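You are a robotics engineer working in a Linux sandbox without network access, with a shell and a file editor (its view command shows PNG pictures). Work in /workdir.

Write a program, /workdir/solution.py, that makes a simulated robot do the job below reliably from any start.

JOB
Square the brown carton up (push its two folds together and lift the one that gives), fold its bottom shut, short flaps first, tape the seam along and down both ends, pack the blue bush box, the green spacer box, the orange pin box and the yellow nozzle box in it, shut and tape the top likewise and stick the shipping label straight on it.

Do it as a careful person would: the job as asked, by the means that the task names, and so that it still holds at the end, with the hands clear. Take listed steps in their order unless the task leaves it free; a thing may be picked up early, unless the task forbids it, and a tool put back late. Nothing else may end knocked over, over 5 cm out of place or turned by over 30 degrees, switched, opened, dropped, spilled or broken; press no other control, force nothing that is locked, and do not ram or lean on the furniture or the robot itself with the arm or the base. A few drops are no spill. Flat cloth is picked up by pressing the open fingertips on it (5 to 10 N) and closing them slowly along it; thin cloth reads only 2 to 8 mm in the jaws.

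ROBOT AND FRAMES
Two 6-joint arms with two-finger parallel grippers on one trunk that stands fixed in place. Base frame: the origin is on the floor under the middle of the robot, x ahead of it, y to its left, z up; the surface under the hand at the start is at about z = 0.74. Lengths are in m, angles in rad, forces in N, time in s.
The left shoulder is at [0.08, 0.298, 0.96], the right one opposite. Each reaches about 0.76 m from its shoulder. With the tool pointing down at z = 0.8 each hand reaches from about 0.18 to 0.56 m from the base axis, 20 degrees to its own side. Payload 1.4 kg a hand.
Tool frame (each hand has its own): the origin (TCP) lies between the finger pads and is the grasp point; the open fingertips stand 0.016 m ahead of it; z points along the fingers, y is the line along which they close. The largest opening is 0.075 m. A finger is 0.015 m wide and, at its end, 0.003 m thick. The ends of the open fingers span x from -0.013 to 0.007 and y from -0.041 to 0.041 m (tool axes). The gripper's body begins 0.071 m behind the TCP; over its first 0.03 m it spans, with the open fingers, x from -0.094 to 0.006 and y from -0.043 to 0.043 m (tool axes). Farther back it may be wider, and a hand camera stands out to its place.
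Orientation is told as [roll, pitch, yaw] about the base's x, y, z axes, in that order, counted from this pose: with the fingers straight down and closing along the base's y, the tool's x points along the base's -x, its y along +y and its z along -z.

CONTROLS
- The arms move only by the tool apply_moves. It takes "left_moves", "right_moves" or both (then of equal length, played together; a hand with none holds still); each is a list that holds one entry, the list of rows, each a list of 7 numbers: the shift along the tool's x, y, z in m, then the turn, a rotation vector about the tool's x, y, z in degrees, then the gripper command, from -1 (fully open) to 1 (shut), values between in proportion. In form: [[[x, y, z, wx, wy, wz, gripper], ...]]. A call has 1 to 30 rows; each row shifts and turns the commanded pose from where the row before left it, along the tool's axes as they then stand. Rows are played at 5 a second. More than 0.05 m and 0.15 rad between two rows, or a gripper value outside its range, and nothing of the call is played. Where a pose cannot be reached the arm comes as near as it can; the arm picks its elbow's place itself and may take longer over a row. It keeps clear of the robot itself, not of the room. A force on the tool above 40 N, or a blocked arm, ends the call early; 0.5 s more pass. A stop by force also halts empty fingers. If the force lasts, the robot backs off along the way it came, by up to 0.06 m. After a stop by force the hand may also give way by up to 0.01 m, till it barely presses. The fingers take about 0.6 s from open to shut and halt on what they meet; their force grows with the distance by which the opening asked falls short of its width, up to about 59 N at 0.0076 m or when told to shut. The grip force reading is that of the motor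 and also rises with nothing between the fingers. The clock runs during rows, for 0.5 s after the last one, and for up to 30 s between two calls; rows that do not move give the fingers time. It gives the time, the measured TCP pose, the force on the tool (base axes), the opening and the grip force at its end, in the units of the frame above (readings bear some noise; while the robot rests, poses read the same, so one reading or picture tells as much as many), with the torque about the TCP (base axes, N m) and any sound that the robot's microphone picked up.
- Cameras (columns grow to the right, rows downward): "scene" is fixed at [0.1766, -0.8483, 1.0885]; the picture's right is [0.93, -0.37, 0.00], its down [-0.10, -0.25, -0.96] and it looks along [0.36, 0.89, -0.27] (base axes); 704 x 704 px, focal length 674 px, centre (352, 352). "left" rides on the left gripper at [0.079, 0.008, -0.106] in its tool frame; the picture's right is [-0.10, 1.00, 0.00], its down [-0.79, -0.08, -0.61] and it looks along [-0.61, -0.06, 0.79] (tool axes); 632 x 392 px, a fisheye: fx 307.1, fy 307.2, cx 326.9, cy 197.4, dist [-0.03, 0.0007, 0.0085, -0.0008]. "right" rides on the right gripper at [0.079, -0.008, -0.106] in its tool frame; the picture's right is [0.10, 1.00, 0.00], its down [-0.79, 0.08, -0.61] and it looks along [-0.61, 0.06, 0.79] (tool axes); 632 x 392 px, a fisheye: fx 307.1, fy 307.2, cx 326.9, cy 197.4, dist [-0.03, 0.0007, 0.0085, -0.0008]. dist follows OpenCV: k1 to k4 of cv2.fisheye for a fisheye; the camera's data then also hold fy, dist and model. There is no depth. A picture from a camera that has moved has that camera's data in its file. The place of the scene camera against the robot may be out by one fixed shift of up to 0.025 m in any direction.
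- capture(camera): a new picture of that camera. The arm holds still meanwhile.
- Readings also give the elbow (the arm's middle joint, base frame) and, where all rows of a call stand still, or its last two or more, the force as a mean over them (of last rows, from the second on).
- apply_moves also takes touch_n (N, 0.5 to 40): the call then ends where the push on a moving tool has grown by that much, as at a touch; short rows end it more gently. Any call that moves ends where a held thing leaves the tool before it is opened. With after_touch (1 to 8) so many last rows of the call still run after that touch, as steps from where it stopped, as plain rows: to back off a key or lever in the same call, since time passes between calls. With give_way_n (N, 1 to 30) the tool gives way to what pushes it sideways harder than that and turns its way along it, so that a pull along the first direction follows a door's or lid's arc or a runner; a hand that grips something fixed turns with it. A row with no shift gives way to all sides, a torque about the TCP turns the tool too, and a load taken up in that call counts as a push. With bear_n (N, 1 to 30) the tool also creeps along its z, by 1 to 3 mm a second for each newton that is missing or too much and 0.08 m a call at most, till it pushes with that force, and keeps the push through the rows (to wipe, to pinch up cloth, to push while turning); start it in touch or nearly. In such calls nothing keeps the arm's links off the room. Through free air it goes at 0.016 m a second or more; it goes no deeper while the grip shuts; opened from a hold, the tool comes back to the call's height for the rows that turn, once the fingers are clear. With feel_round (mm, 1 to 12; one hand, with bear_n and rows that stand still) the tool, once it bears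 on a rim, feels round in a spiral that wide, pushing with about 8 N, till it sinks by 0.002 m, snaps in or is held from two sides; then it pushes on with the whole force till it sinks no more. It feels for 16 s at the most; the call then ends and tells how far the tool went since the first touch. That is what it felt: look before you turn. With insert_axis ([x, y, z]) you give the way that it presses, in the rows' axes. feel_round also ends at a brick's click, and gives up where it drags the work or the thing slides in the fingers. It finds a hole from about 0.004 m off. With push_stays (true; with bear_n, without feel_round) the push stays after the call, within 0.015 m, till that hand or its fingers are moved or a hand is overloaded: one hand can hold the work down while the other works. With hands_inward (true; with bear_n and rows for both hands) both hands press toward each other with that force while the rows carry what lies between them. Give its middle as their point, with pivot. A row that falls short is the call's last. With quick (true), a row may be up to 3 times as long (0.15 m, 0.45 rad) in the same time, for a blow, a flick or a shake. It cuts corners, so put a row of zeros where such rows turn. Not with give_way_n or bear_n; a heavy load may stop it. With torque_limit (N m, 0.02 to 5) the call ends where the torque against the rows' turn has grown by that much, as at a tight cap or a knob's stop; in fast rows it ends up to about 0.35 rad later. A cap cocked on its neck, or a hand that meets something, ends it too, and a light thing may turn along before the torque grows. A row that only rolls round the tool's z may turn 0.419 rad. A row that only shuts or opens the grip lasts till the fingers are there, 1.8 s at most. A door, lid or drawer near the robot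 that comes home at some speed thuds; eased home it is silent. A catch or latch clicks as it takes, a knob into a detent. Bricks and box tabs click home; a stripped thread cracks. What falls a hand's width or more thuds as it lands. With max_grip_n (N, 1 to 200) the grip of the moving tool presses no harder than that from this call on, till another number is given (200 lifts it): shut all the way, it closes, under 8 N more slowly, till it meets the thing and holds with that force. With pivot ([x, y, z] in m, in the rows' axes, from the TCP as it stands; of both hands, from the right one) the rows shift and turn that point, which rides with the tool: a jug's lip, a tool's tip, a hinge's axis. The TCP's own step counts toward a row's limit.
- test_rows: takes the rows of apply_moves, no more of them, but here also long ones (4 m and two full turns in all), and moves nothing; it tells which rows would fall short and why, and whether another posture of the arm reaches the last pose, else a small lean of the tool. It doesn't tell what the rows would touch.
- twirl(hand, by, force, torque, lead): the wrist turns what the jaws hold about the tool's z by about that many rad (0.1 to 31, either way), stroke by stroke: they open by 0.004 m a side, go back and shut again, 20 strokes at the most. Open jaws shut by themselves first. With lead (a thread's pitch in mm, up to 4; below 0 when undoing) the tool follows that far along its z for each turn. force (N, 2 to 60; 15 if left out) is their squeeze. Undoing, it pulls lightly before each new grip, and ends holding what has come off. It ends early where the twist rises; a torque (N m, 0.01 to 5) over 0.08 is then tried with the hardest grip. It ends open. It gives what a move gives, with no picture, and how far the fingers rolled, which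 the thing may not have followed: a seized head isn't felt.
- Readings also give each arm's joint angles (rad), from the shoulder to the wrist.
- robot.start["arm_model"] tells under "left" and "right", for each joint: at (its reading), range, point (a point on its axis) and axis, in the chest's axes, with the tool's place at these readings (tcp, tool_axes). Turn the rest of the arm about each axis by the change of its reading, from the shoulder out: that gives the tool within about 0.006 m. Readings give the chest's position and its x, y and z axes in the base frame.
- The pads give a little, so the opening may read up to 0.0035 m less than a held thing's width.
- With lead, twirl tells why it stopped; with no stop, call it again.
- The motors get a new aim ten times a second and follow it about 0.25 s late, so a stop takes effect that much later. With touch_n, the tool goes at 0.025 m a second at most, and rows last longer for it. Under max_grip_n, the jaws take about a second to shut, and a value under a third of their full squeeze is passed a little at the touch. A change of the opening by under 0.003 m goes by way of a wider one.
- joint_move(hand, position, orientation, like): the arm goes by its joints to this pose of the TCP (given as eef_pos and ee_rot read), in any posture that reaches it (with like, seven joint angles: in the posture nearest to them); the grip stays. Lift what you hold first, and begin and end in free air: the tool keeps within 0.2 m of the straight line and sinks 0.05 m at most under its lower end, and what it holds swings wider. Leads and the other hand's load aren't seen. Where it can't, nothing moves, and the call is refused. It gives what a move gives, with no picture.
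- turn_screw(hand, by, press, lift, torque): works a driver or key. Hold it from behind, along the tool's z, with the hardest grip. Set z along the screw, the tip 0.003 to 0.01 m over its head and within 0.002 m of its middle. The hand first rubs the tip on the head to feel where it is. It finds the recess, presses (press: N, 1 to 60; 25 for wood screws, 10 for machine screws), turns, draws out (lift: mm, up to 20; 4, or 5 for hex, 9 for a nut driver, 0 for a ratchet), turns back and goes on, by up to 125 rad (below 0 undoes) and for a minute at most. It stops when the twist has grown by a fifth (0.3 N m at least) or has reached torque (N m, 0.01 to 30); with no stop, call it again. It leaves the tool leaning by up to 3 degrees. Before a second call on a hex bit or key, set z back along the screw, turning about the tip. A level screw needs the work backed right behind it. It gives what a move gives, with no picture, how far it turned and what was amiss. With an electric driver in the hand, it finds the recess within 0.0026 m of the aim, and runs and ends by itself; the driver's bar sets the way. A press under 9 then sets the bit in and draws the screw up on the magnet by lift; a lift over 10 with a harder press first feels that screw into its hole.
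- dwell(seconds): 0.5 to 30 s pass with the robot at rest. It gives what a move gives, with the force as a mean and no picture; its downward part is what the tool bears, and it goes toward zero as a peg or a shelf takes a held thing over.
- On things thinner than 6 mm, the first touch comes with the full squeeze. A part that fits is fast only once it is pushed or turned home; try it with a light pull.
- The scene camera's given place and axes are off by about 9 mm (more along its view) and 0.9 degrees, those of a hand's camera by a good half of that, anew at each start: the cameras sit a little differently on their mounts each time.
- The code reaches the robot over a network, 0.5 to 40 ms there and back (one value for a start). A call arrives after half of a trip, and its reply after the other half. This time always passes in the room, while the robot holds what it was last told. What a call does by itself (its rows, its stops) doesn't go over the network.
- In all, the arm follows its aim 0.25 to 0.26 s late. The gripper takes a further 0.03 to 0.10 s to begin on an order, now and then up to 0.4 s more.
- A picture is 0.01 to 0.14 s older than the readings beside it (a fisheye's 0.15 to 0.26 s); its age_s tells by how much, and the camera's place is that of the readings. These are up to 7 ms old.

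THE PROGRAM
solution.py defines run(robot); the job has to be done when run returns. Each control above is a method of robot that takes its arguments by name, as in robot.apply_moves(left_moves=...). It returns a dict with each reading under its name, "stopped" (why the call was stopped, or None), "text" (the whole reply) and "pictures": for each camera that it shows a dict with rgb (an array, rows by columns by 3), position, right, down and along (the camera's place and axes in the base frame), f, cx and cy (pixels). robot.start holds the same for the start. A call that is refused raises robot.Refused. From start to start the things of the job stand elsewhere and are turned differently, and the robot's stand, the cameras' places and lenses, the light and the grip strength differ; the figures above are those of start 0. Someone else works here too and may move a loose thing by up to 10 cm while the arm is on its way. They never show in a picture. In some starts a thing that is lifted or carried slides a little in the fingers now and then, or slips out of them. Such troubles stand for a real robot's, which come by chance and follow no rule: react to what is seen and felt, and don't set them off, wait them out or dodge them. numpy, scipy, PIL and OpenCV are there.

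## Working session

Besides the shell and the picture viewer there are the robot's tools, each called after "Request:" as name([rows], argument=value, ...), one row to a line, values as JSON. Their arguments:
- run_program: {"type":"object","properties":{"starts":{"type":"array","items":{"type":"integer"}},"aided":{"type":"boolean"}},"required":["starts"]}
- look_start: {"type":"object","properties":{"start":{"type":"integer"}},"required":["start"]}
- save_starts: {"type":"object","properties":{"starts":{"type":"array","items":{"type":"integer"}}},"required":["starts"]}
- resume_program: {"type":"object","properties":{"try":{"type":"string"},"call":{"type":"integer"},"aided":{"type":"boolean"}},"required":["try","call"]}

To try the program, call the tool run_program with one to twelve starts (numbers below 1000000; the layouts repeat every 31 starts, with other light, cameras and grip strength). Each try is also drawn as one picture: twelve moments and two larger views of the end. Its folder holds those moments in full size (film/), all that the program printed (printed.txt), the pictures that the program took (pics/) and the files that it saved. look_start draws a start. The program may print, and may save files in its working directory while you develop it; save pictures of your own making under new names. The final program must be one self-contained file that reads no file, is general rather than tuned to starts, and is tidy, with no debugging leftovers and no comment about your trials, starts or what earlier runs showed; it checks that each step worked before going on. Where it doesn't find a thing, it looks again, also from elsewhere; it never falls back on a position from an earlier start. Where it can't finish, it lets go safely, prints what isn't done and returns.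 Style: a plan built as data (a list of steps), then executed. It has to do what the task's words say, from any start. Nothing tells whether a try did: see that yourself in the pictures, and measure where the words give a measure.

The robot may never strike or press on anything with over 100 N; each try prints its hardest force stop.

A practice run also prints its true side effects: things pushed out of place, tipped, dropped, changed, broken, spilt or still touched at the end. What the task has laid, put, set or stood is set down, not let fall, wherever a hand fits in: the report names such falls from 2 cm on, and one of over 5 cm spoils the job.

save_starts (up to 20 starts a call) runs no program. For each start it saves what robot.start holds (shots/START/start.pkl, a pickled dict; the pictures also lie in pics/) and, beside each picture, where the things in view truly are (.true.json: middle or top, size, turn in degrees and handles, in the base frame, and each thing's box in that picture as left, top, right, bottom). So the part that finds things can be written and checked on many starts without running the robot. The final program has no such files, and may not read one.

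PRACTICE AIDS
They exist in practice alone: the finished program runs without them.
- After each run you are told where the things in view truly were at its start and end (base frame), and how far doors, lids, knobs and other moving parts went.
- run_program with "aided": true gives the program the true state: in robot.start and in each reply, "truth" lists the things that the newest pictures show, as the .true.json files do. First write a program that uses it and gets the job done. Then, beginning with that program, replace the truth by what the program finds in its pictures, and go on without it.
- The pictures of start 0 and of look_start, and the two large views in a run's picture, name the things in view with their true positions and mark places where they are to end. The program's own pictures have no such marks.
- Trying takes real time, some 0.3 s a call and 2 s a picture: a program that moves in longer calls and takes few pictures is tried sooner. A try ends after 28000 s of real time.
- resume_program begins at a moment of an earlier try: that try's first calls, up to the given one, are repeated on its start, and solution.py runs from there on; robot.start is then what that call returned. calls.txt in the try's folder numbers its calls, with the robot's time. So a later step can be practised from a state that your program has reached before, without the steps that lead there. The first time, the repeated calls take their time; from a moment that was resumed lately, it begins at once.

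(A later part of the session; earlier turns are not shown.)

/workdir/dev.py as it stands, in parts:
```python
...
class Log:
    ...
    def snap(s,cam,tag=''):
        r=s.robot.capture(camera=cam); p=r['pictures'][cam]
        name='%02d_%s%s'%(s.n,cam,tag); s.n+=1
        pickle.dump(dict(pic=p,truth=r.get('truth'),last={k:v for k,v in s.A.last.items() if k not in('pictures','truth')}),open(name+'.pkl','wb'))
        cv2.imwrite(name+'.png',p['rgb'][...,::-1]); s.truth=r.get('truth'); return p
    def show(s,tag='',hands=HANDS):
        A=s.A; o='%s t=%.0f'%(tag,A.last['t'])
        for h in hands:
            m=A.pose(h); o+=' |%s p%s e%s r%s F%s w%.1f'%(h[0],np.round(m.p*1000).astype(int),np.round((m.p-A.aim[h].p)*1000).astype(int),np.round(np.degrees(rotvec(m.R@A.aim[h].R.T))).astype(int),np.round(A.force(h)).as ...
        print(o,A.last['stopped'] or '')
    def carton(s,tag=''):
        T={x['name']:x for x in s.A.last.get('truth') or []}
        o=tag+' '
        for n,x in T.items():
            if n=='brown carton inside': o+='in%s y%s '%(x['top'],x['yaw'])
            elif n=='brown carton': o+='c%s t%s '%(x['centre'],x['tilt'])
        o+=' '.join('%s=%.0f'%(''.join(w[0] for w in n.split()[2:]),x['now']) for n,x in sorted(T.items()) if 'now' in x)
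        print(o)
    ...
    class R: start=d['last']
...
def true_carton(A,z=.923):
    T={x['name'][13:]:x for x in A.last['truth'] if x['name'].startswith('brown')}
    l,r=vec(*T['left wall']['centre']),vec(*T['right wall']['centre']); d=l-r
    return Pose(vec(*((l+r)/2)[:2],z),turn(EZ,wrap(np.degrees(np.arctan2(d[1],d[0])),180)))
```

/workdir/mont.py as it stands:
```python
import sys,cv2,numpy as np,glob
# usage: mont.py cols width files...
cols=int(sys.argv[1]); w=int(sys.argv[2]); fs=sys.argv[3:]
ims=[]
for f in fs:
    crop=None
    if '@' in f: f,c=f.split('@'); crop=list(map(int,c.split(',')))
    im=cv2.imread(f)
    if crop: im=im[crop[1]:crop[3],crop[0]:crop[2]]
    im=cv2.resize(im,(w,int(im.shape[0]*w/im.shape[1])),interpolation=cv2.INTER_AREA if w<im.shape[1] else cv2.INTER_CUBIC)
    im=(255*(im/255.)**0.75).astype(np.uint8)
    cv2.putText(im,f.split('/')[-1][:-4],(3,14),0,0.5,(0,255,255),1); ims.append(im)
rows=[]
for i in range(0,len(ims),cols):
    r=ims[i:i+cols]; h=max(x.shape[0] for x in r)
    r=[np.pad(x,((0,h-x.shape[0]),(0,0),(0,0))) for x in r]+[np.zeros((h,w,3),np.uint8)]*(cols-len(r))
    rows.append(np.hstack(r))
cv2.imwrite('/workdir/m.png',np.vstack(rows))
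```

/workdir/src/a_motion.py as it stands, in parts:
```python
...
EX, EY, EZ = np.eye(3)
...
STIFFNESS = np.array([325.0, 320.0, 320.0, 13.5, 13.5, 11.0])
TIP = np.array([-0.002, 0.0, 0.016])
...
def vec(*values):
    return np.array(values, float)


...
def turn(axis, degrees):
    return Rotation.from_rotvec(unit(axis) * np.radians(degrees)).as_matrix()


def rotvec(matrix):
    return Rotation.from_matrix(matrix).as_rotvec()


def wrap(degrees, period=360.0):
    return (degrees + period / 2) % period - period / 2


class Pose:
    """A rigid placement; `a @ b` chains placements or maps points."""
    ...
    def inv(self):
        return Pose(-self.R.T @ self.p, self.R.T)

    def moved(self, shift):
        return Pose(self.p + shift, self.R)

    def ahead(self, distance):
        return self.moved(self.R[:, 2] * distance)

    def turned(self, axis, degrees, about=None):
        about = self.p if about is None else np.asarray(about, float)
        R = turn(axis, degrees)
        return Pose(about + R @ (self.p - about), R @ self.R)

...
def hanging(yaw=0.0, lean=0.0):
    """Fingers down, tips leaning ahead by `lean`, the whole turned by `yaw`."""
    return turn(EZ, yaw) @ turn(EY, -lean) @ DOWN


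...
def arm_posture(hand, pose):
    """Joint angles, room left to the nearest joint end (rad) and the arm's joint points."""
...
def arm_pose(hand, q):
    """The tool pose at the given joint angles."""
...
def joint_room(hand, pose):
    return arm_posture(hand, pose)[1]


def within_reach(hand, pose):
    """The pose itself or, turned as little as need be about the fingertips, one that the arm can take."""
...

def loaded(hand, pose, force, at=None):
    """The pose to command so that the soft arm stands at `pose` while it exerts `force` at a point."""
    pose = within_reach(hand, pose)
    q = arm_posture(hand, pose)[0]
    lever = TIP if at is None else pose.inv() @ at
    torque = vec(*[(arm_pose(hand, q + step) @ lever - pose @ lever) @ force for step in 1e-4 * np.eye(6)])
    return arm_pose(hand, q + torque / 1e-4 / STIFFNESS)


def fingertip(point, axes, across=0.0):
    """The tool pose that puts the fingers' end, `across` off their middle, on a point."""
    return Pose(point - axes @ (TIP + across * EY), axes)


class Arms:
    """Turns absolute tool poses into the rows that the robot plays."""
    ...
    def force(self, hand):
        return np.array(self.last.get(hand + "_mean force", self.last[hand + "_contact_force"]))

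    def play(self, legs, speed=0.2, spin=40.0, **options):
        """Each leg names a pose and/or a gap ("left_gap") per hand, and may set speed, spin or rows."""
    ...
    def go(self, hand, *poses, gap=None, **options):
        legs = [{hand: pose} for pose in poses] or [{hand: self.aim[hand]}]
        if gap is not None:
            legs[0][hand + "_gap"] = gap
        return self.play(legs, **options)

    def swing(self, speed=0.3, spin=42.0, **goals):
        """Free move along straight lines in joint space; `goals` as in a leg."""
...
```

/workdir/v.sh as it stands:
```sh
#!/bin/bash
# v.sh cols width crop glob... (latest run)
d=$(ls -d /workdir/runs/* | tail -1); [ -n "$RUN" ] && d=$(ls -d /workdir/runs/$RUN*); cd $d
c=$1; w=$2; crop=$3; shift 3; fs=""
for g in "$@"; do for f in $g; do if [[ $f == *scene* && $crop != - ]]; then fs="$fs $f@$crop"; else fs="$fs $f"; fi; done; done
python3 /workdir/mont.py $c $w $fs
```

View /workdir/m.png

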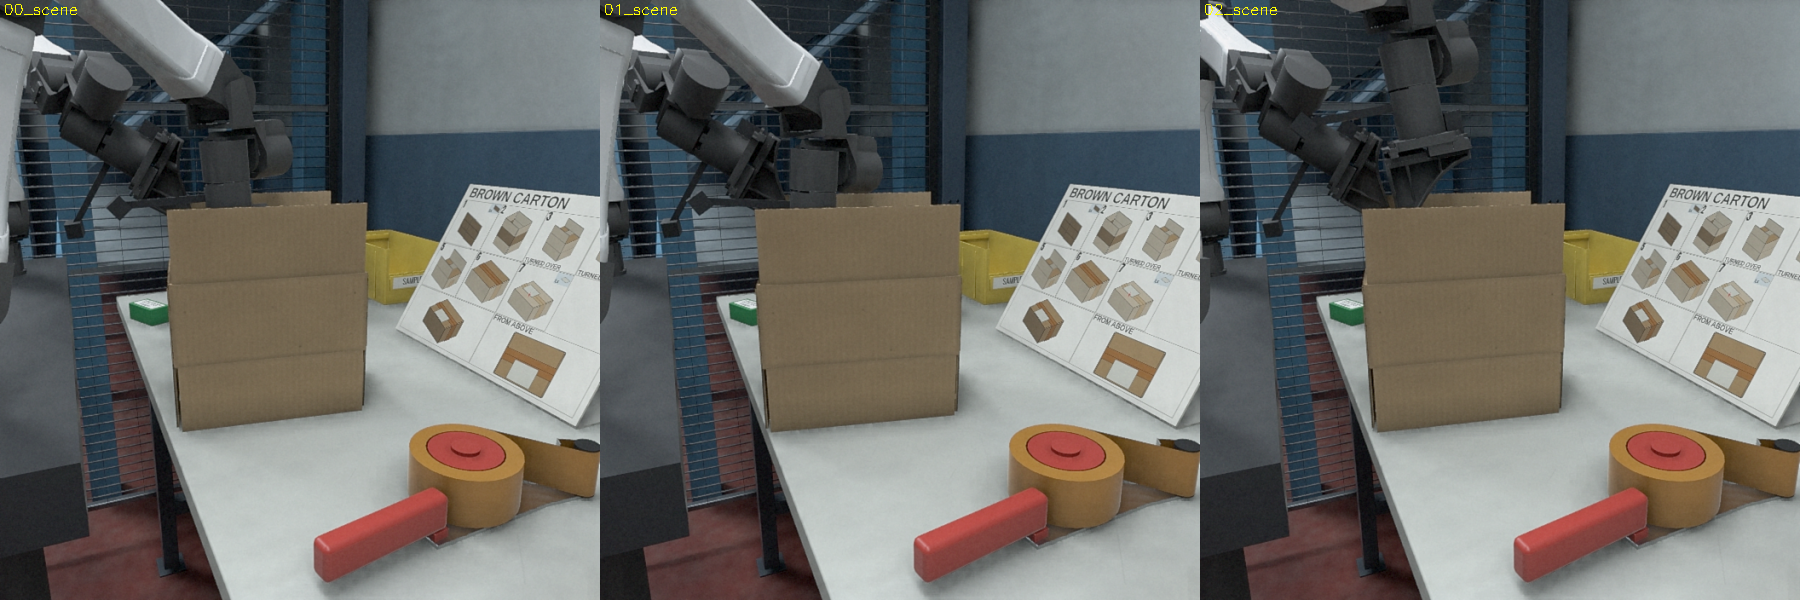

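View /workdir/start0/pics/000_scene.png

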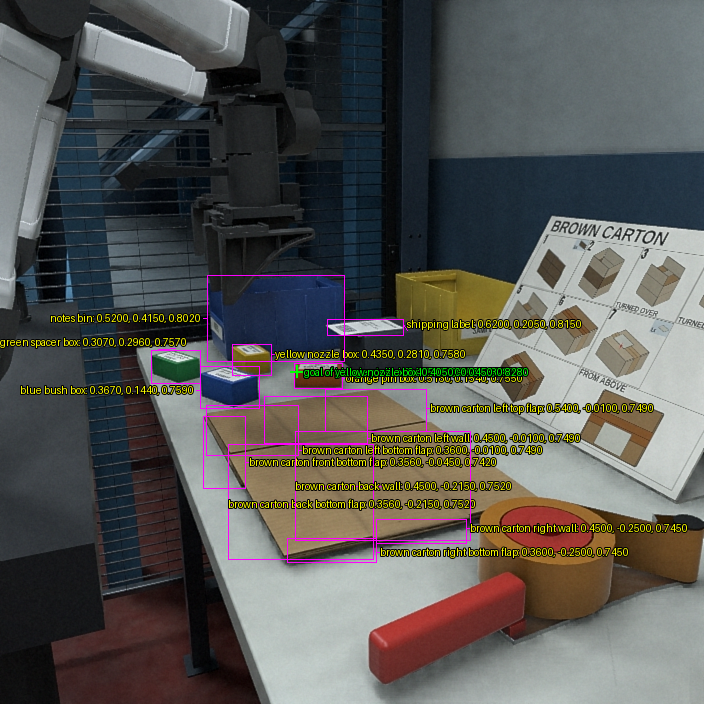

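```bash
cd /workdir && cat > solution.py <<'E'
import sys; sys.path.insert(0,'/workdir')
from dev import *
C=Pose([.404,-.129,.923],turn(EZ,-9))
def pin(a,lean=75): return C@Pose([-.098,.087,.066],hanging(0,lean)).turned(EX,a,[0,.085,.0035])
P=lambda u,z,l,y=-.03:C@fingertip(vec(u,y,z),hanging(0,l))
def push(a,u=0.03,r=.06):
    a=np.radians(a); return C@fingertip(vec(u,-.085+r*np.sin(a)-.006*np.cos(a),.0035+r*np.cos(a)+.004*np.sin(a)),turn(EX,25)@hanging(0,20))
def run(robot):
    A=Arms(robot); L=Log(robot,A); A.gap['right']=0
    A.play([dict(left_gap=.02,rows=2),dict(left=pin(0),right=P(.06,.07,20)),dict(left_gap=0,rows=3),dict(right=P(.06,-.006,20))],speed=.1); L.carton()
    for a in (20,35):
        A.go('left',pin(a-8),pin(a),speed=.1); L.carton(); L.show()
    L.snap('scene')
    A.play([dict(right=P(.06,.12,25)),dict(left=pin(50)),dict(left=pin(65),right=P(.03,.13,25,-.12))]); L.carton(); L.show()
    A.go('right',push(-20),push(0),push(20),push(45),push(70),push(90),speed=.1); L.carton(); L.show()
    L.snap('scene');L.snap('left')
if __name__=='__main__':
    print([joint_room('left',pin(a)).round(2) for a in (0,20,40,65,80,90)])
    print([joint_room('right',x) for x in (P(.06,.07,20),P(.06,.12,25),P(.03,.13,25,-.12),push(-20),push(90))])
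E
python3 solution.py
```

```text
[np.float64(0.54), np.float64(0.39), np.float64(0.27), np.float64(0.13), np.float64(0.07), np.float64(0.06)]
[np.float64(0.31797085351327703), np.float64(0.21796746807799194), np.float64(0.2914934466070829), np.float64(0.6494637967492567), np.float64(0.9272747105912069)]
```

Request:
resume_program(try="030_start0", call=77, aided=true)

```text
start 0: the program ran to its end; ended at 135 s after 8 calls; force stops 0; side effects: pk carton back bottom is still touched; pk carton front bottom is still touched; picture: runs/031_start0/film.png
truly, at the start (base frame, m): brown carton middle [0.45, -0.045, 0.742], turned -90.0 degrees; blue bush box middle [0.367, 0.144, 0.759], turned -154.0 degrees; brown carton inside top [0.405, -0.045, 0.828], turned -90.0 degrees; green spacer box middle [0.307, 0.296, 0.757], turned -155.0 degrees; orange pin box middle [0.516, 0.154, 0.755], turned 67.0 degrees; yellow nozzle box middle [0.435, 0.281, 0.758], turned -174.0 degrees; shipping label middle [0.62, 0.205, 0.815], turned -90.0 degrees; brown carton front bottom flap middle [0.356, -0.045, 0.742], turned to 0.0 degrees (shut 90.0, open 0.0); brown carton left bottom flap middle [0.36, -0.01, 0.749], turned to 0.0 degrees (shut 90.0, open 0.0); brown carton back bottom flap middle [0.356, -0.215, 0.752], turned to 0.0 degrees (shut 90.0, open 0.0); brown carton left wall middle [0.45, -0.01, 0.749], turned to 2.0 degrees (shut 90.0, open 0.0); brown carton right bottom flap middle [0.36, -0.25, 0.745], turned to -0.0 degrees (shut 90.0, open 0.0); brown carton back wall middle [0.45, -0.215, 0.752], turned to 178.0 degrees (shut 90.0, open 0.0); notes bin middle [0.52, 0.415, 0.802], turned -90.0 degrees; brown carton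 right wall middle [0.45, -0.25, 0.745], turned to 2.0 degrees (shut 90.0, open 0.0); brown carton left top flap middle [0.54, -0.01, 0.749], turned to 0.0 degrees (shut 90.0, open 0.0)
truly, at the end (base frame, m): brown carton middle [0.42, -0.003, 0.886], turned -178.0 degrees; blue bush box middle [0.367, 0.144, 0.759], turned -154.0 degrees; green spacer box middle [0.307, 0.296, 0.757], turned -155.0 degrees; orange pin box middle [0.521, 0.14, 0.755], turned 76.0 degrees; shipping label middle [0.62, 0.205, 0.815], turned -90.0 degrees; brown carton back bottom flap middle [0.418, -0.174, 0.97], turned to 10.0 degrees (shut 90.0, open 0.0); brown carton right bottom flap middle [0.34, -0.095, 0.922], turned to 98.1 degrees (shut 90.0, open 0.0); brown carton back wall middle [0.418, -0.176, 0.876], turned to 92.3 degrees (shut 90.0, open 0.0); brown carton right wall middle [0.297, -0.093, 0.881], turned to 87.7 degrees (shut 90.0, open 0.0); brown carton front bottom flap middle [0.421, -0.046, 0.952], turned to 66.7 degrees (shut 90.0, open 0.0); brown carton left wall middle [0.541, -0.086, 0.881], turned to 87.7 degrees (shut 90.0, open 0.0); brown carton right top flap middle [0.297, -0.088, 0.792], turned to 0.0 degrees (shut 90.0, open 0.0); brown carton back top flap middle [0.418, -0.174, 0.783], turned to -4.1 degrees (shut 90.0, open 0.0); brown carton front top flap middle [0.419, 0.003, 0.793], turned to 0.3 degrees (shut 90.0, open 0.0); red tape gun middle [0.474, -0.456, 0.769], turned 10.0 degrees; carton leaflet middle [0.819, -0.17, 0.873], turned -90.0 degrees
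truly, parts that move: brown carton front bottom flap turns from 90 (shut) to 0 (open) degrees: 0 at the start, 0 to 66.7 on the way, 66.7 at the end; brown carton left bottom flap turns from 90 (shut) to 0 (open) degrees: 0 at the start, 0 to 95.4 on the way, 89.2 at the end; brown carton back bottom flap turns from 90 (shut) to 0 (open) degrees: 0 at the start, -1.5 to 10 on the way, 10 at the end; brown carton left wall turns from 90 (shut) to 0 (open) degrees: 2 at the start, 2 to 88.1 on the way, 87.7 at the end; brown carton right bottom flap turns from 90 (shut) to 0 (open) degrees: -0 at the start, -0 to 172 on the way, 98.1 at the end; brown carton back wall turns from 90 (shut) to 0 (open) degrees: 178 at the start, 91.9 to 178 on the way, 92.3 at the end; brown carton right wall turns from 90 (shut) to 0 (open) degrees: 2 at the start, 2 to 88.1 on the way, 87.7 at the end; brown carton left top flap turns from 90 (shut) to 0 (open) degrees: 0 at the start, 0 to 1 on the way, 1 at the end
 c[0.425, -0.033, 0.876] t90 bbf=-1 btf=0 bw=92 fbf=1 ftf=0 lbf=95 ltf=1 lw=88 rbf=98 rw=88
 c[0.426, -0.037, 0.878] t91 bbf=-1 btf=1 bw=92 fbf=20 ftf=0 lbf=95 ltf=1 lw=88 rbf=98 rw=88
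 t=128 |l p[320 -48 986] e[3 1 0] r[-1  0  1] F[-2  5  2] w2.6 |r p[ 448 -167  933] e[-3  0  2] r[-1  0  0] F[-1  0  3] w0.0 
 c[0.427, -0.038, 0.879] t91 bbf=-1 btf=1 bw=92 fbf=35 lbf=95 ltf=1 lw=88 rbf=98 rtf=0 rw=88
 t=129 |l p[318 -60 979] e[3 3 0] r[-1  0  1] F[-2  3  3] w2.6 |r p[ 448 -168  934] e[-3 -1  2] r[-1  0  0] F[0 0 3] w0.0 
 c[0.428, -0.044, 0.878] t91 bbf=-1 btf=2 bw=92 fbf=65 ftf=0 lbf=90 lw=88 rbf=98 rtf=0 rw=88
 t=131 |l p[315 -82 957] e[3 3 2] r[-1 -1  1] F[-2  1  3] w2.6 |r p[ 406 -249 1068] e[-1  2  2] r[-1  0  0] F[2 0 2] w0.0 
 c[0.42, -0.003, 0.886] t93 bbf=10 btf=-4 bw=92 fbf=67 ftf=0 lbf=89 lw=88 rbf=98 rtf=0 rw=88
 t=134 |l p[315 -65 962] e[ 3 20  7] r[ 3 -3  6] F[-2  7  0] w2.6 |r p[ 433 -183  945] e[ 12 -20   2] r[-6 -4 -2] F[  2 -10  10] w0.0
```

```bash
cd /workdir && ./v.sh 3 600 - '0*.png'
```

```text
(no output)
```

View /workdir/m.png

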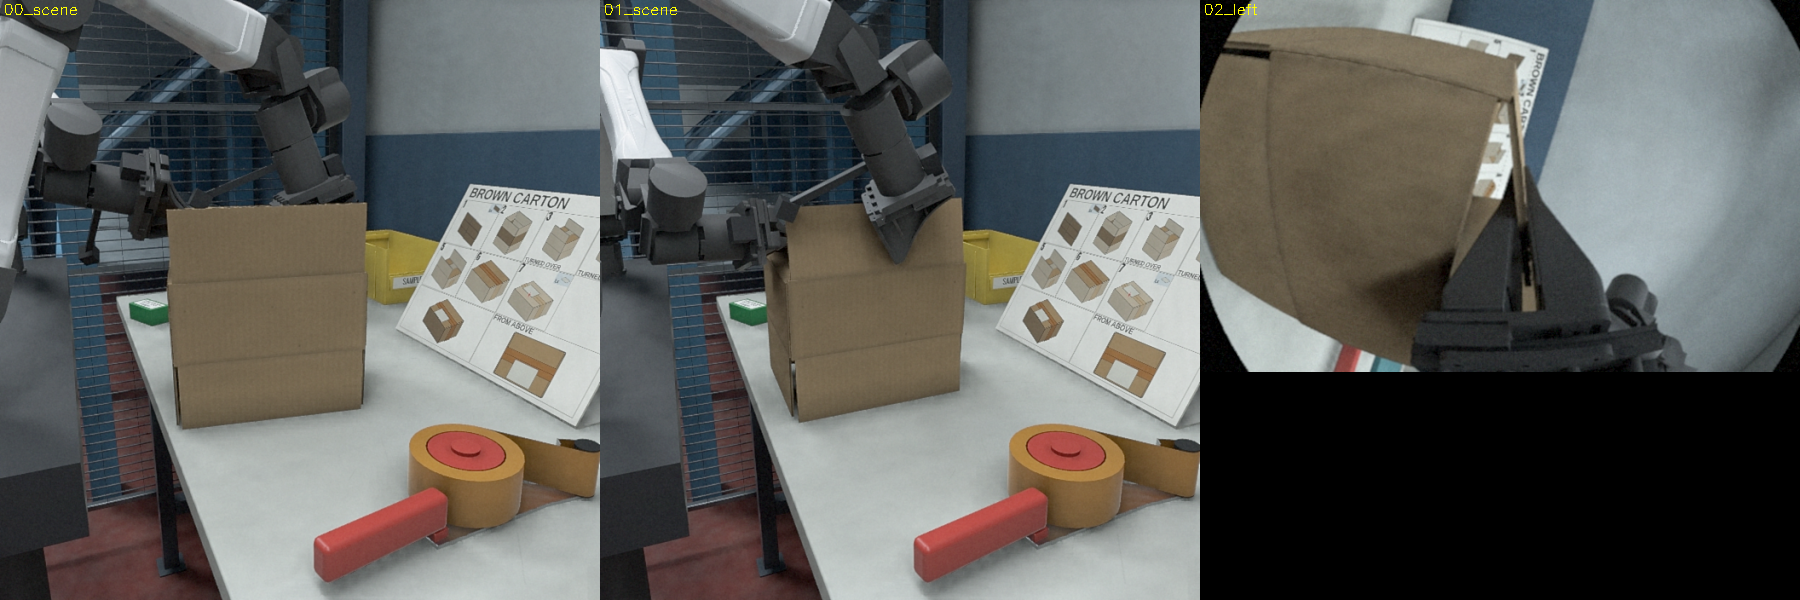

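```bash
cd /workdir && tail -9 runs/031_start0/calls.txt && cat > solution.py <<'E'
import sys; sys.path.insert(0,'/workdir')
from dev import *
C=Pose([.404,-.129,.923],turn(EZ,-9))
def pin(a,lean=75): return C@Pose([-.098,.087,.066],hanging(0,lean)).turned(EX,a,[0,.085,.0035])
def push(C,h,a,u=-0.02,r=.058):
    s=SIDE[h]; a=np.radians(a); return C@fingertip(vec(u,s*(.085-r*np.sin(a)+.006*np.cos(a)),.0035+r*np.cos(a)+.004*np.sin(a)),turn(EX,-s*50)@hanging(0,20))
def strad(C,z,u=-.1,lean=45): return C@fingertip(vec(u,0,z),hanging(0,lean))
def run(robot):
    A=Arms(robot); L=Log(robot,A); A.gap['right']=0; A.gap['left']=0
    A.go('left',pin(75),pin(85),speed=.1); L.carton()
    A.play([dict(left=pin(65)),dict(left=pin(48)),dict(left_gap=.03,rows=2),dict(left=pin(48).ahead(-.06))],speed=.1); L.carton()
    K=true_carton(A); print(K.p,K.yaw)
    A.go('left',pin(0,60).ahead(-.06).moved([0,.06,.03]),gap=0)
    A.swing(left=push(K,'left',-20),right=push(K,'right',-20).moved([0,0,.06]))
    A.play([dict(left=push(K,'left',a),right=push(K,'right',b)) for a,b in ((10,-20),(40,0),(55,20),(65,45),(78,70),(92,92))],speed=.1); L.carton(); L.show()
    L.snap('scene')
    A.play([{h:push(K,h,a) for h in HANDS} for a in (60,30,0)]); L.carton()
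    K=true_carton(A); print(K.p,K.yaw)
    A.play([dict(left=push(K,'left',0).moved([0,0,.06]),right=push(K,'right',0).moved([0,-.05,.06]))])
    A.swing(left=strad(K,.09),left_gap=.075,right=Pose([.40,-.46,.9],hanging(10,30)),right_gap=.06)
    A.go('left',strad(K,.002),speed=.08); L.carton(); L.show()
    A.go('left',loaded('left',strad(K,.005),vec(0,0,-10)),speed=.08); L.carton(); L.show()
    K=true_carton(A); print(K.p,K.yaw)
    L.snap('scene');L.snap('left');L.snap('right')
if __name__=='__main__':
    print([[joint_room(h,push(C,h,a)).round(2) for a in (-20,40,90)] for h in HANDS])
    print([joint_room('left',strad(C,z)).round(2) for z in (0.09,0,-.086)])
E
python3 solution.py
```

```text
77 122.1 s capture
78 126.7 s apply_moves
79 127.8 s apply_moves
80 128.8 s apply_moves
81 128.8 s capture
82 131.2 s apply_moves
83 134.5 s apply_moves
84 134.6 s capture
85 134.6 s capture
[[np.float64(0.92), np.float64(1.01), np.float64(1.05)], [np.float64(0.68), np.float64(0.79), np.float64(0.71)]]
[np.float64(0.48), np.float64(0.84), np.float64(0.87)]
```

Request:
resume_program(try="031_start0", call=82, aided=true)

```text
start 0: the program crashed; ended at 152 s after 11 calls; force stops 0; side effects: pk carton is still touched; pk carton right bottom is still touched; pk carton front bottom is still touched; picture: runs/032_start0/film.png
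truly, at the start (base frame, m): brown carton middle [0.45, -0.045, 0.742], turned -90.0 degrees; blue bush box middle [0.367, 0.144, 0.759], turned -154.0 degrees; brown carton inside top [0.405, -0.045, 0.828], turned -90.0 degrees; green spacer box middle [0.307, 0.296, 0.757], turned -155.0 degrees; orange pin box middle [0.516, 0.154, 0.755], turned 67.0 degrees; yellow nozzle box middle [0.435, 0.281, 0.758], turned -174.0 degrees; shipping label middle [0.62, 0.205, 0.815], turned -90.0 degrees; brown carton front bottom flap middle [0.356, -0.045, 0.742], turned to 0.0 degrees (shut 90.0, open 0.0); brown carton left bottom flap middle [0.36, -0.01, 0.749], turned to 0.0 degrees (shut 90.0, open 0.0); brown carton back bottom flap middle [0.356, -0.215, 0.752], turned to 0.0 degrees (shut 90.0, open 0.0); brown carton left wall middle [0.45, -0.01, 0.749], turned to 2.0 degrees (shut 90.0, open 0.0); brown carton right bottom flap middle [0.36, -0.25, 0.745], turned to -0.0 degrees (shut 90.0, open 0.0); brown carton back wall middle [0.45, -0.215, 0.752], turned to 178.0 degrees (shut 90.0, open 0.0); notes bin middle [0.52, 0.415, 0.802], turned -90.0 degrees; brown carton right wall middle [0.45, -0.25, 0.745], turned to 2.0 degrees (shut 90.0, open 0.0); brown carton left top flap middle [0.54, -0.01, 0.749], turned to 0.0 degrees (shut 90.0, open 0.0)
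truly, at the end (base frame, m): brown carton middle [0.386, -0.07, 0.876], turned 178.0 degrees; blue bush box middle [0.367, 0.144, 0.759], turned -154.0 degrees; brown carton inside top [0.382, -0.157, 0.921], turned 178.0 degrees; green spacer box middle [0.307, 0.296, 0.757], turned -155.0 degrees; orange pin box middle [0.521, 0.14, 0.755], turned 76.0 degrees; yellow nozzle box middle [0.435, 0.281, 0.758], turned -174.0 degrees; shipping label middle [0.62, 0.205, 0.815], turned -90.0 degrees; brown carton right bottom flap middle [0.295, -0.153, 0.896], turned to 128.9 degrees (shut 90.0, open 0.0); brown carton right wall middle [0.261, -0.153, 0.876], turned to 90.2 degrees (shut 90.0, open 0.0); brown carton front bottom flap middle [0.384, -0.101, 0.958], turned to 45.2 degrees (shut 90.0, open 0.0); brown carton right top flap middle [0.261, -0.152, 0.787], turned to 0.0 degrees (shut 90.0, open 0.0); brown carton back bottom flap middle [0.381, -0.217, 0.961], turned to 38.4 degrees (shut 90.0, open 0.0); brown carton front top flap middle [0.386, -0.069, 0.783], turned to -0.9 degrees (shut 90.0, open 0.0); red tape gun middle [0.474, -0.456, 0.769], turned 10.0 degrees; brown carton back wall middle [0.38, -0.244, 0.876], turned to 89.8 degrees (shut 90.0, open 0.0); brown carton left bottom flap middle [0.462, -0.16, 0.926], turned to 86.6 degrees (shut 90.0, open 0.0)
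truly, parts that move: brown carton front bottom flap turns from 90 (shut) to 0 (open) degrees: 0 at the start, 0 to 90.2 on the way, 45.2 at the end; brown carton left bottom flap turns from 90 (shut) to 0 (open) degrees: 0 at the start, 0 to 95.4 on the way, 86.6 at the end; brown carton back bottom flap turns from 90 (shut) to 0 (open) degrees: 0 at the start, -1.4 to 80.8 on the way, 38.4 at the end; brown carton left wall turns from 90 (shut) to 0 (open) degrees: 2 at the start, 2 to 91.7 on the way, 90.2 at the end; brown carton right bottom flap turns from 90 (shut) to 0 (open) degrees: -0 at the start, -0 to 128.9 on the way, 128.9 at the end; brown carton back wall turns from 90 (shut) to 0 (open) degrees: 178 at the start, 88.3 to 178 on the way, 89.8 at the end; brown carton right wall turns from 90 (shut) to 0 (open) degrees: 2 at the start, 2 to 91.7 on the way, 90.2 at the end; brown carton left top flap turns from 90 (shut) to 0 (open) degrees: 0 at the start, 0 to 1 on the way, 1 at the end
 c[0.426, -0.065, 0.885] t91 in[0.406, -0.15, 0.928] y168.0 bbf=-1 btf=10 bw=92 fbf=76 ftf=0 lbf=89 rbf=102 rtf=0 rw=88
 c[0.412, -0.05, 0.876] t90 in[0.399, -0.136, 0.921] y172.0 bbf=-1 bw=88 fbf=38 ftf=0 lbf=84 lw=92 rbf=98 rtf=0 rw=92
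[ 0.402 -0.137  0.923] -8.229516562394906
 c[0.416, -0.048, 0.876] t90 in[0.403, -0.134, 0.921] y172.0 bbf=81 btf=-1 bw=88 fbf=90 ftf=3 lbf=90 lw=92 rbf=98 rw=92
 t=144 |l p[ 384 -102  947] e[ 4 -6  9] r[-1 -1 -1] F[0 1 6] w0.0 |r p[ 370 -168  943] e[1 2 6] r[ 1 -1  0] F[ 0 -2  5] w0.0 
 c[0.417, -0.05, 0.876] t90 in[0.405, -0.135, 0.921] y172.0 bbf=39 btf=-1 bw=90 fbf=44 ftf=2 lbf=87 lw=90 rbf=98 rw=90
[ 0.405 -0.136  0.923] -7.7969911102346146
 c[0.413, -0.076, 0.876] t90 in[0.406, -0.163, 0.921] y176.0 bbf=38 bw=90 fbf=44 ftf=-2 lbf=87 rbf=98 rtf=0 rw=90
 t=151 |l p[ 307 -118  946] e[13  2 11] r[ 2 -4  0] F[ 0 -1 11] w75.0 |r p[ 400 -459  898] e[ 0  1 -2] r[0 0 0] F[0 0 1] w60.3 
 c[0.386, -0.07, 0.876] t90 in[0.382, -0.157, 0.921] y178.0 bbf=38 bw=90 fbf=45 ftf=-1 lbf=87 rbf=129 rtf=0 rw=90
 t=152 |l p[ 288 -113  924] e[ 7 -3  3] r[ 0 -2  1] F[0 4 2] w75.0 |r p[ 400 -459  898] e[ 0  1 -2] r[0 0 0] F[0 0 1] w60.3 
Traceback (most recent call last):
  File "solution.py", line 23, in run
    K=true_carton(A); print(K.p,K.yaw)
  File "/workdir/dev.py", line 65, in true_carton
    l,r=vec(*T['left wall']['centre']),vec(*T['right wall']['centre']); d=l-r
             ~^^^^^^^^^^^^^
KeyError: 'left wall'
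```

```bash
cd /workdir && ./v.sh 2 700 - '0*.png'
```

```text
(no output)
```

View /workdir/m.png

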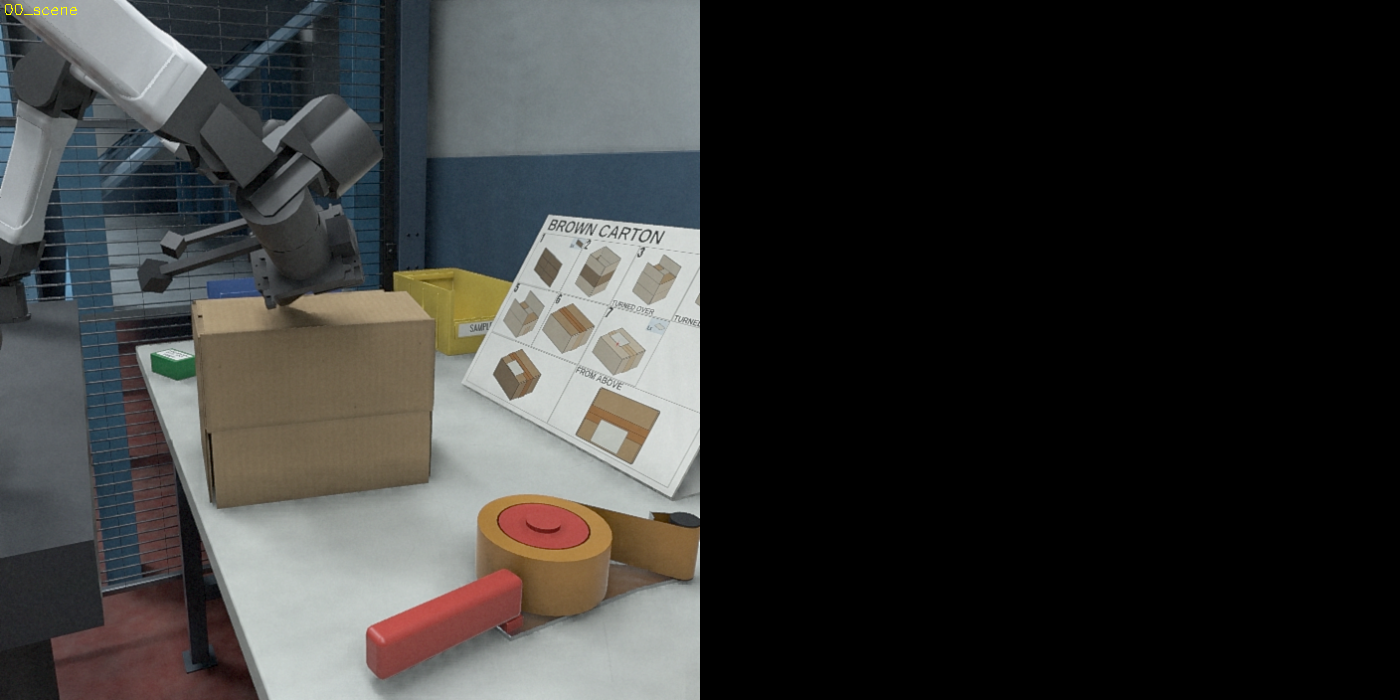

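```bash
cd /workdir && cat runs/013_start0/solution.py | head -30; cat >> dev.py <<'E'
def true_carton(A,z=.923):
    T={x['name'][13:]:x for x in A.last['truth'] if x['name'].startswith('brown')}
    if 'inside' in T: return Pose(vec(*T['inside']['top'][:2],z),turn(EZ,wrap(T['inside']['yaw'],180)))
    return Pose(vec(*((vec(*T['']['centre'])+T['back wall']['centre'])/2)[:2],z),turn(EZ,wrap(T['']['yaw'],180)))
E
cat > solution.py <<'E'
import sys; sys.path.insert(0,'/workdir')
from dev import *
def push(C,h,a,u=-0.02,r=.058):
    s=SIDE[h]; a=np.radians(a); return C@fingertip(vec(u,s*(.085-r*np.sin(a)+.006*np.cos(a)),.0035+r*np.cos(a)+.004*np.sin(a)),turn(EX,-s*50)@hanging(0,20))
def strad(C,z,u=-.1,lean=55,y=0): return C@fingertip(vec(u,y,z),hanging(0,lean))
ROL=vec(.235,-.033,0)
def gun(p,heading,tilt,side=0):
    t=turn(EZ,heading)@EX; R=np.column_stack([-EZ,-t,np.cross(EZ,t)]); R=turn(t,side)@turn(np.cross(EZ,t),tilt)@R
    return Pose(vec(*p)-R@ROL,R)
gr=Pose([.035,0,-.008],hanging(0,30))
G=Pose([.385,-.489,.769],turn(EZ,10))
def run(robot):
    A=Arms(robot); L=Log(robot,A); A.gap['right']=0; A.gap['left']=0
    K=true_carton(A); print(K.p,K.yaw)
    A.play([{h:loaded(h,push(K,h,92),vec(0,0,-12)) for h in HANDS}],speed=.05); L.carton(); L.show()
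    A.go('left',push(K,'left',60),push(K,'left',30),push(K,'left',30).moved([0,0,.06]))
    A.swing(left=strad(K,.11,y=.02),left_gap=.075)
    A.go('left',strad(K,.05,y=.015),strad(K,.002),loaded('left',strad(K,.003),vec(0,0,-14)),speed=.08); L.carton(); L.show()
    A.go('right',push(K,'right',80),push(K,'right',30).moved([0,-.03,.03])); L.carton()
    L.snap('scene');L.snap('left')
    A.swing(right=(G@gr).moved([0,0,.12]),right_gap=.06)
    A.play([dict(right=G@gr),dict(right_gap=0,rows=5),dict(right=(G@gr).moved([0,0,.2]))],speed=.12); L.show()
if __name__=='__main__':
    K=Pose([.403,-.134,.923],turn(EZ,-8))
    for u,z in ((.14,-.05),(.14,0),(.12,.02),(.06,.02),(0,.02),(-.06,.02),(-.12,.02),(-.136,-.05)):
        print(u,z,[t for t in range(-60,91,5) if joint_room('right',K@gun([u,0,z],180,t,4)@gr)>0.02])
E
python3 solution.py
```

```text
import sys; sys.path.insert(0,'/workdir')
from dev import *
ROL=vec(.235,-.033,0)
def gun(p,heading,tilt):
    t=turn(EZ,heading)@EX; R=np.column_stack([-EZ,-t,np.cross(EZ,t)]); R=turn(np.cross(EZ,t),tilt)@R
    return Pose(vec(*p)-R@ROL,R)
gr=Pose([.035,0,-.008],hanging(0,30))
def run(robot):
    A=Arms(robot); L=Log(robot,A); A.gap['right']=0
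    A.aim['right']=(Pose([.385,-.489,.769],turn(EZ,10))@gr).moved([0,0,.12])
    def gs(t=''): 
        L.show(t,['right']); print('    roller',(A.pose('right')@gr.inv())@ROL,A.last['right_wrist_torque'],[(x['centre'],x['handles']) for x in A.last['truth'] if 'gun' in x['name']])
    Y=-.13; A.swing(left=Pose([.45,0.03,.80],hanging(-30,20)),left_gap=0); A.go("left",Pose([.45,0.03,.755],hanging(-30,20)),speed=.06)
    A.go('right',A.aim['right'].moved([-.05,0.05,.13]))
    A.swing(right=gun([.45,Y,.80],180,20)@gr); gs(); L.snap('scene')
    A.go('right',gun([.45,Y,.745],180,20)@gr,speed=.05); gs('down'); L.snap('scene')
    for x in (.42,.39,.36):
        A.go('right',gun([x,Y,.745],180,20)@gr,speed=.05); gs('roll')
    L.snap('scene')
    for x in (.33,.30):
        A.go('right',gun([x,Y,.79],180,20)@gr,speed=.05); gs('air')
    L.snap('scene')
    A.go('right',gun([.22,Y,.79],180,0)@gr,speed=.05); gs('air');L.snap('scene')
    A.go('right',gun([.22,Y,.74],180,-5)@gr,speed=.05); gs('air');L.snap('scene')
    A.go('right',gun([.22,Y,.69],180,-10)@gr,speed=.05); gs('air');L.snap('scene')
    A.go('right',gun([.22,Y,.665],180,-10)@gr,speed=.05); gs('air');L.snap('scene')
    A.go('right',gun([.22,Y,.85],180,10)@gr,speed=.1); gs('air');L.snap('scene')
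if __name__=='__main__':
    for p,t in [([.45,-.13,.8],20),([.3,-.13,.79],20),([.22,-.13,.79],0),([.22,-.13,.665],-10),([.22,-.13,.85],10)]: P=gun(p,180,t)@gr;print(P.p,arm_posture('right',P)[:2])
0.14 -0.05 [5, 10, 15, 20, 25, 30, 35, 40, 45, 50, 55, 60, 65, 70, 75, 80]
0.14 0 [10, 15, 20, 25, 30, 35, 40, 45, 50, 55, 60, 65, 70, 75, 80, 85, 90]
0.12 0.02 [10, 15, 20, 25, 30, 35, 40, 45, 50, 55, 60, 65, 70, 75, 80, 85, 90]
0.06 0.02 [0, 5, 10, 15, 20, 25, 30, 35, 40, 45, 50, 55, 60, 65, 70, 75, 80]
0 0.02 [-10, -5, 0, 5, 10, 15, 20, 25, 30, 35, 40, 45, 50, 55, 60, 65, 70, 75]
-0.06 0.02 [-15, -10, -5, 0, 5, 10, 15, 20, 25, 30, 35, 40, 45, 50, 55, 60, 65, 70, 75]
-0.12 0.02 [-25, -20, -15, 80]
-0.136 -0.05 [-45, -40, -35, -30, -25]
```

Request:
resume_program(try="032_start0", call=88, aided=true)

```text
start 0: the program ran to its end; ended at 163 s after 9 calls; force stops 0; side effects: pk carton back bottom is still touched; pk carton front bottom is still touched; pk gun is still touched; picture: runs/033_start0/film.png
truly, at the start (base frame, m): brown carton middle [0.45, -0.045, 0.742], turned -90.0 degrees; blue bush box middle [0.367, 0.144, 0.759], turned -154.0 degrees; brown carton inside top [0.405, -0.045, 0.828], turned -90.0 degrees; green spacer box middle [0.307, 0.296, 0.757], turned -155.0 degrees; orange pin box middle [0.516, 0.154, 0.755], turned 67.0 degrees; yellow nozzle box middle [0.435, 0.281, 0.758], turned -174.0 degrees; shipping label middle [0.62, 0.205, 0.815], turned -90.0 degrees; brown carton front bottom flap middle [0.356, -0.045, 0.742], turned to 0.0 degrees (shut 90.0, open 0.0); brown carton left bottom flap middle [0.36, -0.01, 0.749], turned to 0.0 degrees (shut 90.0, open 0.0); brown carton back bottom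 flap middle [0.356, -0.215, 0.752], turned to 0.0 degrees (shut 90.0, open 0.0); brown carton left wall middle [0.45, -0.01, 0.749], turned to 2.0 degrees (shut 90.0, open 0.0); brown carton right bottom flap middle [0.36, -0.25, 0.745], turned to -0.0 degrees (shut 90.0, open 0.0); brown carton back wall middle [0.45, -0.215, 0.752], turned to 178.0 degrees (shut 90.0, open 0.0); notes bin middle [0.52, 0.415, 0.802], turned -90.0 degrees; brown carton right wall middle [0.45, -0.25, 0.745], turned to 2.0 degrees (shut 90.0, open 0.0); brown carton left top flap middle [0.54, -0.01, 0.749], turned to 0.0 degrees (shut 90.0, open 0.0)
truly, at the end (base frame, m): brown carton middle [0.416, -0.048, 0.876], turned 172.0 degrees; blue bush box middle [0.367, 0.144, 0.759], turned -154.0 degrees; brown carton inside top [0.403, -0.133, 0.921], turned 172.0 degrees; green spacer box middle [0.307, 0.296, 0.757], turned -155.0 degrees; orange pin box middle [0.521, 0.14, 0.755], turned 76.0 degrees; yellow nozzle box middle [0.435, 0.281, 0.758], turned -174.0 degrees; shipping label middle [0.62, 0.205, 0.815], turned -90.0 degrees; brown carton right bottom flap middle [0.327, -0.121, 0.917], turned to 98.2 degrees (shut 90.0, open 0.0); brown carton right wall middle [0.285, -0.116, 0.876], turned to 91.5 degrees (shut 90.0, open 0.0); red tape gun middle [0.468, -0.46, 0.957], turned 9.0 degrees; brown carton front bottom flap middle [0.409, -0.09, 0.927], turned to 90.3 degrees (shut 90.0, open 0.0); brown carton back bottom flap middle [0.401, -0.177, 0.927], turned to 90.3 degrees (shut 90.0, open 0.0); brown carton back wall middle [0.395, -0.22, 0.876], turned to 88.5 degrees (shut 90.0, open 0.0); brown carton right top flap middle [0.285, -0.116, 0.786], turned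 to 0.0 degrees (shut 90.0, open 0.0); brown carton front top flap middle [0.415, -0.05, 0.783], turned to 3.7 degrees (shut 90.0, open 0.0); brown carton back top flap middle [0.395, -0.221, 0.783], turned to -1.7 degrees (shut 90.0, open 0.0)
truly, parts that move: brown carton front bottom flap turns from 90 (shut) to 0 (open) degrees: 0 at the start, 0 to 90.3 on the way, 90.3 at the end; brown carton left bottom flap turns from 90 (shut) to 0 (open) degrees: 0 at the start, 0 to 90.1 on the way, 90 at the end; brown carton back bottom flap turns from 90 (shut) to 0 (open) degrees: 0 at the start, -1.3 to 90.3 on the way, 90.3 at the end; brown carton left wall turns from 90 (shut) to 0 (open) degrees: 2 at the start, 2 to 91.7 on the way, 91.5 at the end; brown carton right bottom flap turns from 90 (shut) to 0 (open) degrees: -0 at the start, -0 to 102.1 on the way, 98.2 at the end; brown carton back wall turns from 90 (shut) to 0 (open) degrees: 178 at the start, 88.3 to 178 on the way, 88.5 at the end; brown carton right wall turns from 90 (shut) to 0 (open) degrees: 2 at the start, 2 to 91.7 on the way, 91.5 at the end; brown carton left top flap turns from 90 (shut) to 0 (open) degrees: 0 at the start, 0 to 1 on the way, 1 at the end
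[ 0.403 -0.134  0.923] -8.0
 c[0.416, -0.047, 0.876] t90 in[0.403, -0.132, 0.921] y172.0 bbf=90 btf=-2 bw=88 fbf=90 ftf=4 lbf=90 ltf=1 lw=92 rbf=98 rtf=0 rw=92
 t=146 |l p[382 -97 940] e[ 13 -27  38] r[-10  -4  -1] F[ 2 -1 17] w0.0 |r p[ 368 -169  932] e[ 9 12 18] r[ 5 -3  1] F[-1 -1 13] w0.0 
 c[0.416, -0.046, 0.876] t90 in[0.403, -0.132, 0.921] y172.0 bbf=90 btf=-2 bw=88 fbf=90 ftf=5 lbf=90 ltf=1 lw=92 rbf=98 rtf=0 rw=92
 t=154 |l p[ 299 -117  940] e[ 29 -13  35] r[ -6 -12   6] F[ 0  0 24] w75.0 |r p[ 368 -169  932] e[ 9 12 17] r[ 5 -3  1] F[ 1 -1 14] w0.0 
 c[0.416, -0.047, 0.876] t90 in[0.403, -0.133, 0.921] y172.0 bbf=90 btf=-2 bw=88 fbf=90 ftf=4 lbf=90 ltf=1 lw=92 rbf=98 rtf=0 rw=92
 t=163 |l p[ 299 -117  940] e[ 29 -14  35] r[ -6 -12   6] F[ 0  0 23] w75.0 |r p[ 406 -483  954] e[-13   0  -7] r[-1  4  0] F[ 0  0 -7] w21.8
```

```bash
cd /workdir && ./v.sh 2 700 - '0*.png'
```

```text
(no output)
```

View /workdir/m.png

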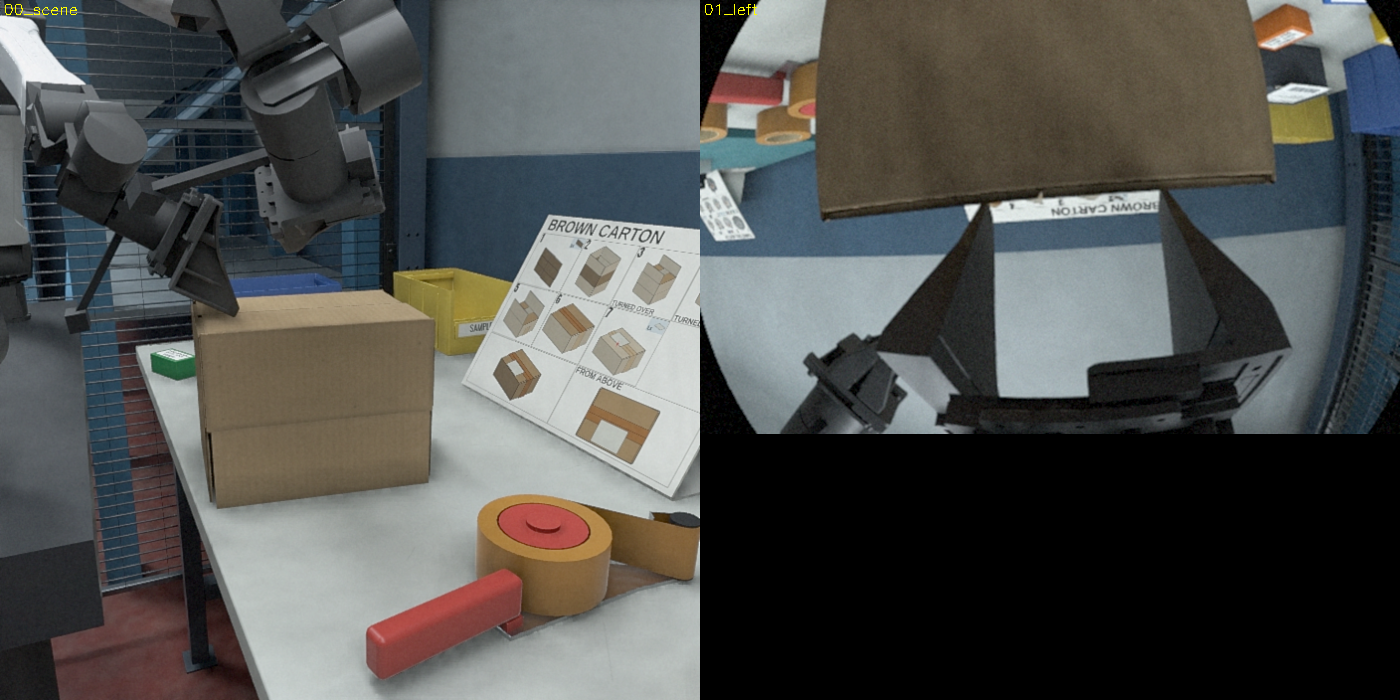

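```bash
cd /workdir && python3 - <<'E'
import re
s=open('src/a_motion.py').read()
a=s.index('def loaded'); b=s.index('def fingertip')
s=s[:a]+'''def loaded(hand, pose, force, at=None, moment=(0, 0, 0)):
    """The pose to command so that the soft arm stands at `pose` while it exerts a force at a point."""
    pose = within_reach(hand, pose)
    q = arm_posture(hand, pose)[0]
    lever = TIP if at is None else pose.inv() @ at
    nudged = [arm_pose(hand, q + step) for step in 1e-4 * np.eye(6)]
    torque = vec(*[(n @ lever - pose @ lever) @ force + rotvec(n.R @ pose.R.T) @ moment for n in nudged])
    return arm_pose(hand, q + torque / 1e-4 / STIFFNESS)


'''+s[b:]
open('src/a_motion.py','w').write(s)
E
cat > g.py <<'E'
from dev import *
ROL=vec(.235,-.033,0); COM=vec(.10,.01,0)
def gun(p,heading,tilt,side=0):
    t=turn(EZ,heading)@EX; R=np.column_stack([-EZ,-t,np.cross(EZ,t)]); R=turn(t,side)@turn(np.cross(EZ,t),tilt)@R
    return Pose(vec(*p)-R@ROL,R)
gr=Pose([.035,0,-.008],hanging(0,30))
def roll(K,u,z,tilt,F=(0,0,0),y=0,side=0):
    g=K@gun([u,y,z],180,tilt,side); W=vec(0,0,5.)
    return loaded('right',g@gr,K.R@vec(*F)+W,g@ROL,np.cross(g@COM-g@ROL,W))
def gs(A,K,t=''):
    x=[x for x in A.last['truth'] if 'gun' in x['name']]
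    o=''
    if x and 'handles' in x[0]:
        x=x[0]; d=K.R.T@(np.array(x['centre'])-x['handles'][0]); o='c%s side %.1f tilt %.1f'%(K.inv()@x['centre'],np.degrees(np.arcsin(d[1]/np.linalg.norm(d))),np.degrees(np.arctan2(d[0],-d[2]))-10.4)
    print(t,'roller',K.inv()@((A.pose('right')@gr.inv())@ROL),np.round(K.R.T@A.force('right')),o,A.last['stopped'] or '')
def strad(C,z,u=-.1,lean=55,y=0): return C@fingertip(vec(u,y,z),hanging(0,lean))
E
cat > solution.py <<'E'
import sys; sys.path.insert(0,'/workdir')
from g import *
def run(robot):
    A=Arms(robot); L=Log(robot,A); A.gap['right']=0
    A.aim['right']=(Pose([.385,-.489,.769],turn(EZ,10))@gr).moved([0,0,.2])
    K=true_carton(A)
    A.swing(right=roll(K,.15,.08,40,y=-.2)); A.swing(right=roll(K,.18,.03,15)); gs(A,K)
    A.go('right',roll(K,.165,-.05,8),speed=.08); gs(A,K); L.snap('scene')
    A.go('right',roll(K,.133,-.05,5),roll(K,.135,-.05,5,(-5,0,0)),speed=.04); gs(A,K); L.carton(); L.snap('scene'); L.snap('right')
    A.go('right',roll(K,.135,.0,8,(-5,0,0)),speed=.04); gs(A,K); L.snap('scene')
    A.go('right',roll(K,.131,.014,12,(-4,0,-4)),roll(K,.12,.018,15,(0,0,-6)),roll(K,.05,.018,20,(0,0,-6)),speed=.04); gs(A,K); L.carton(); L.snap('scene'); L.snap('right')
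E
```

```text
(no output)
```

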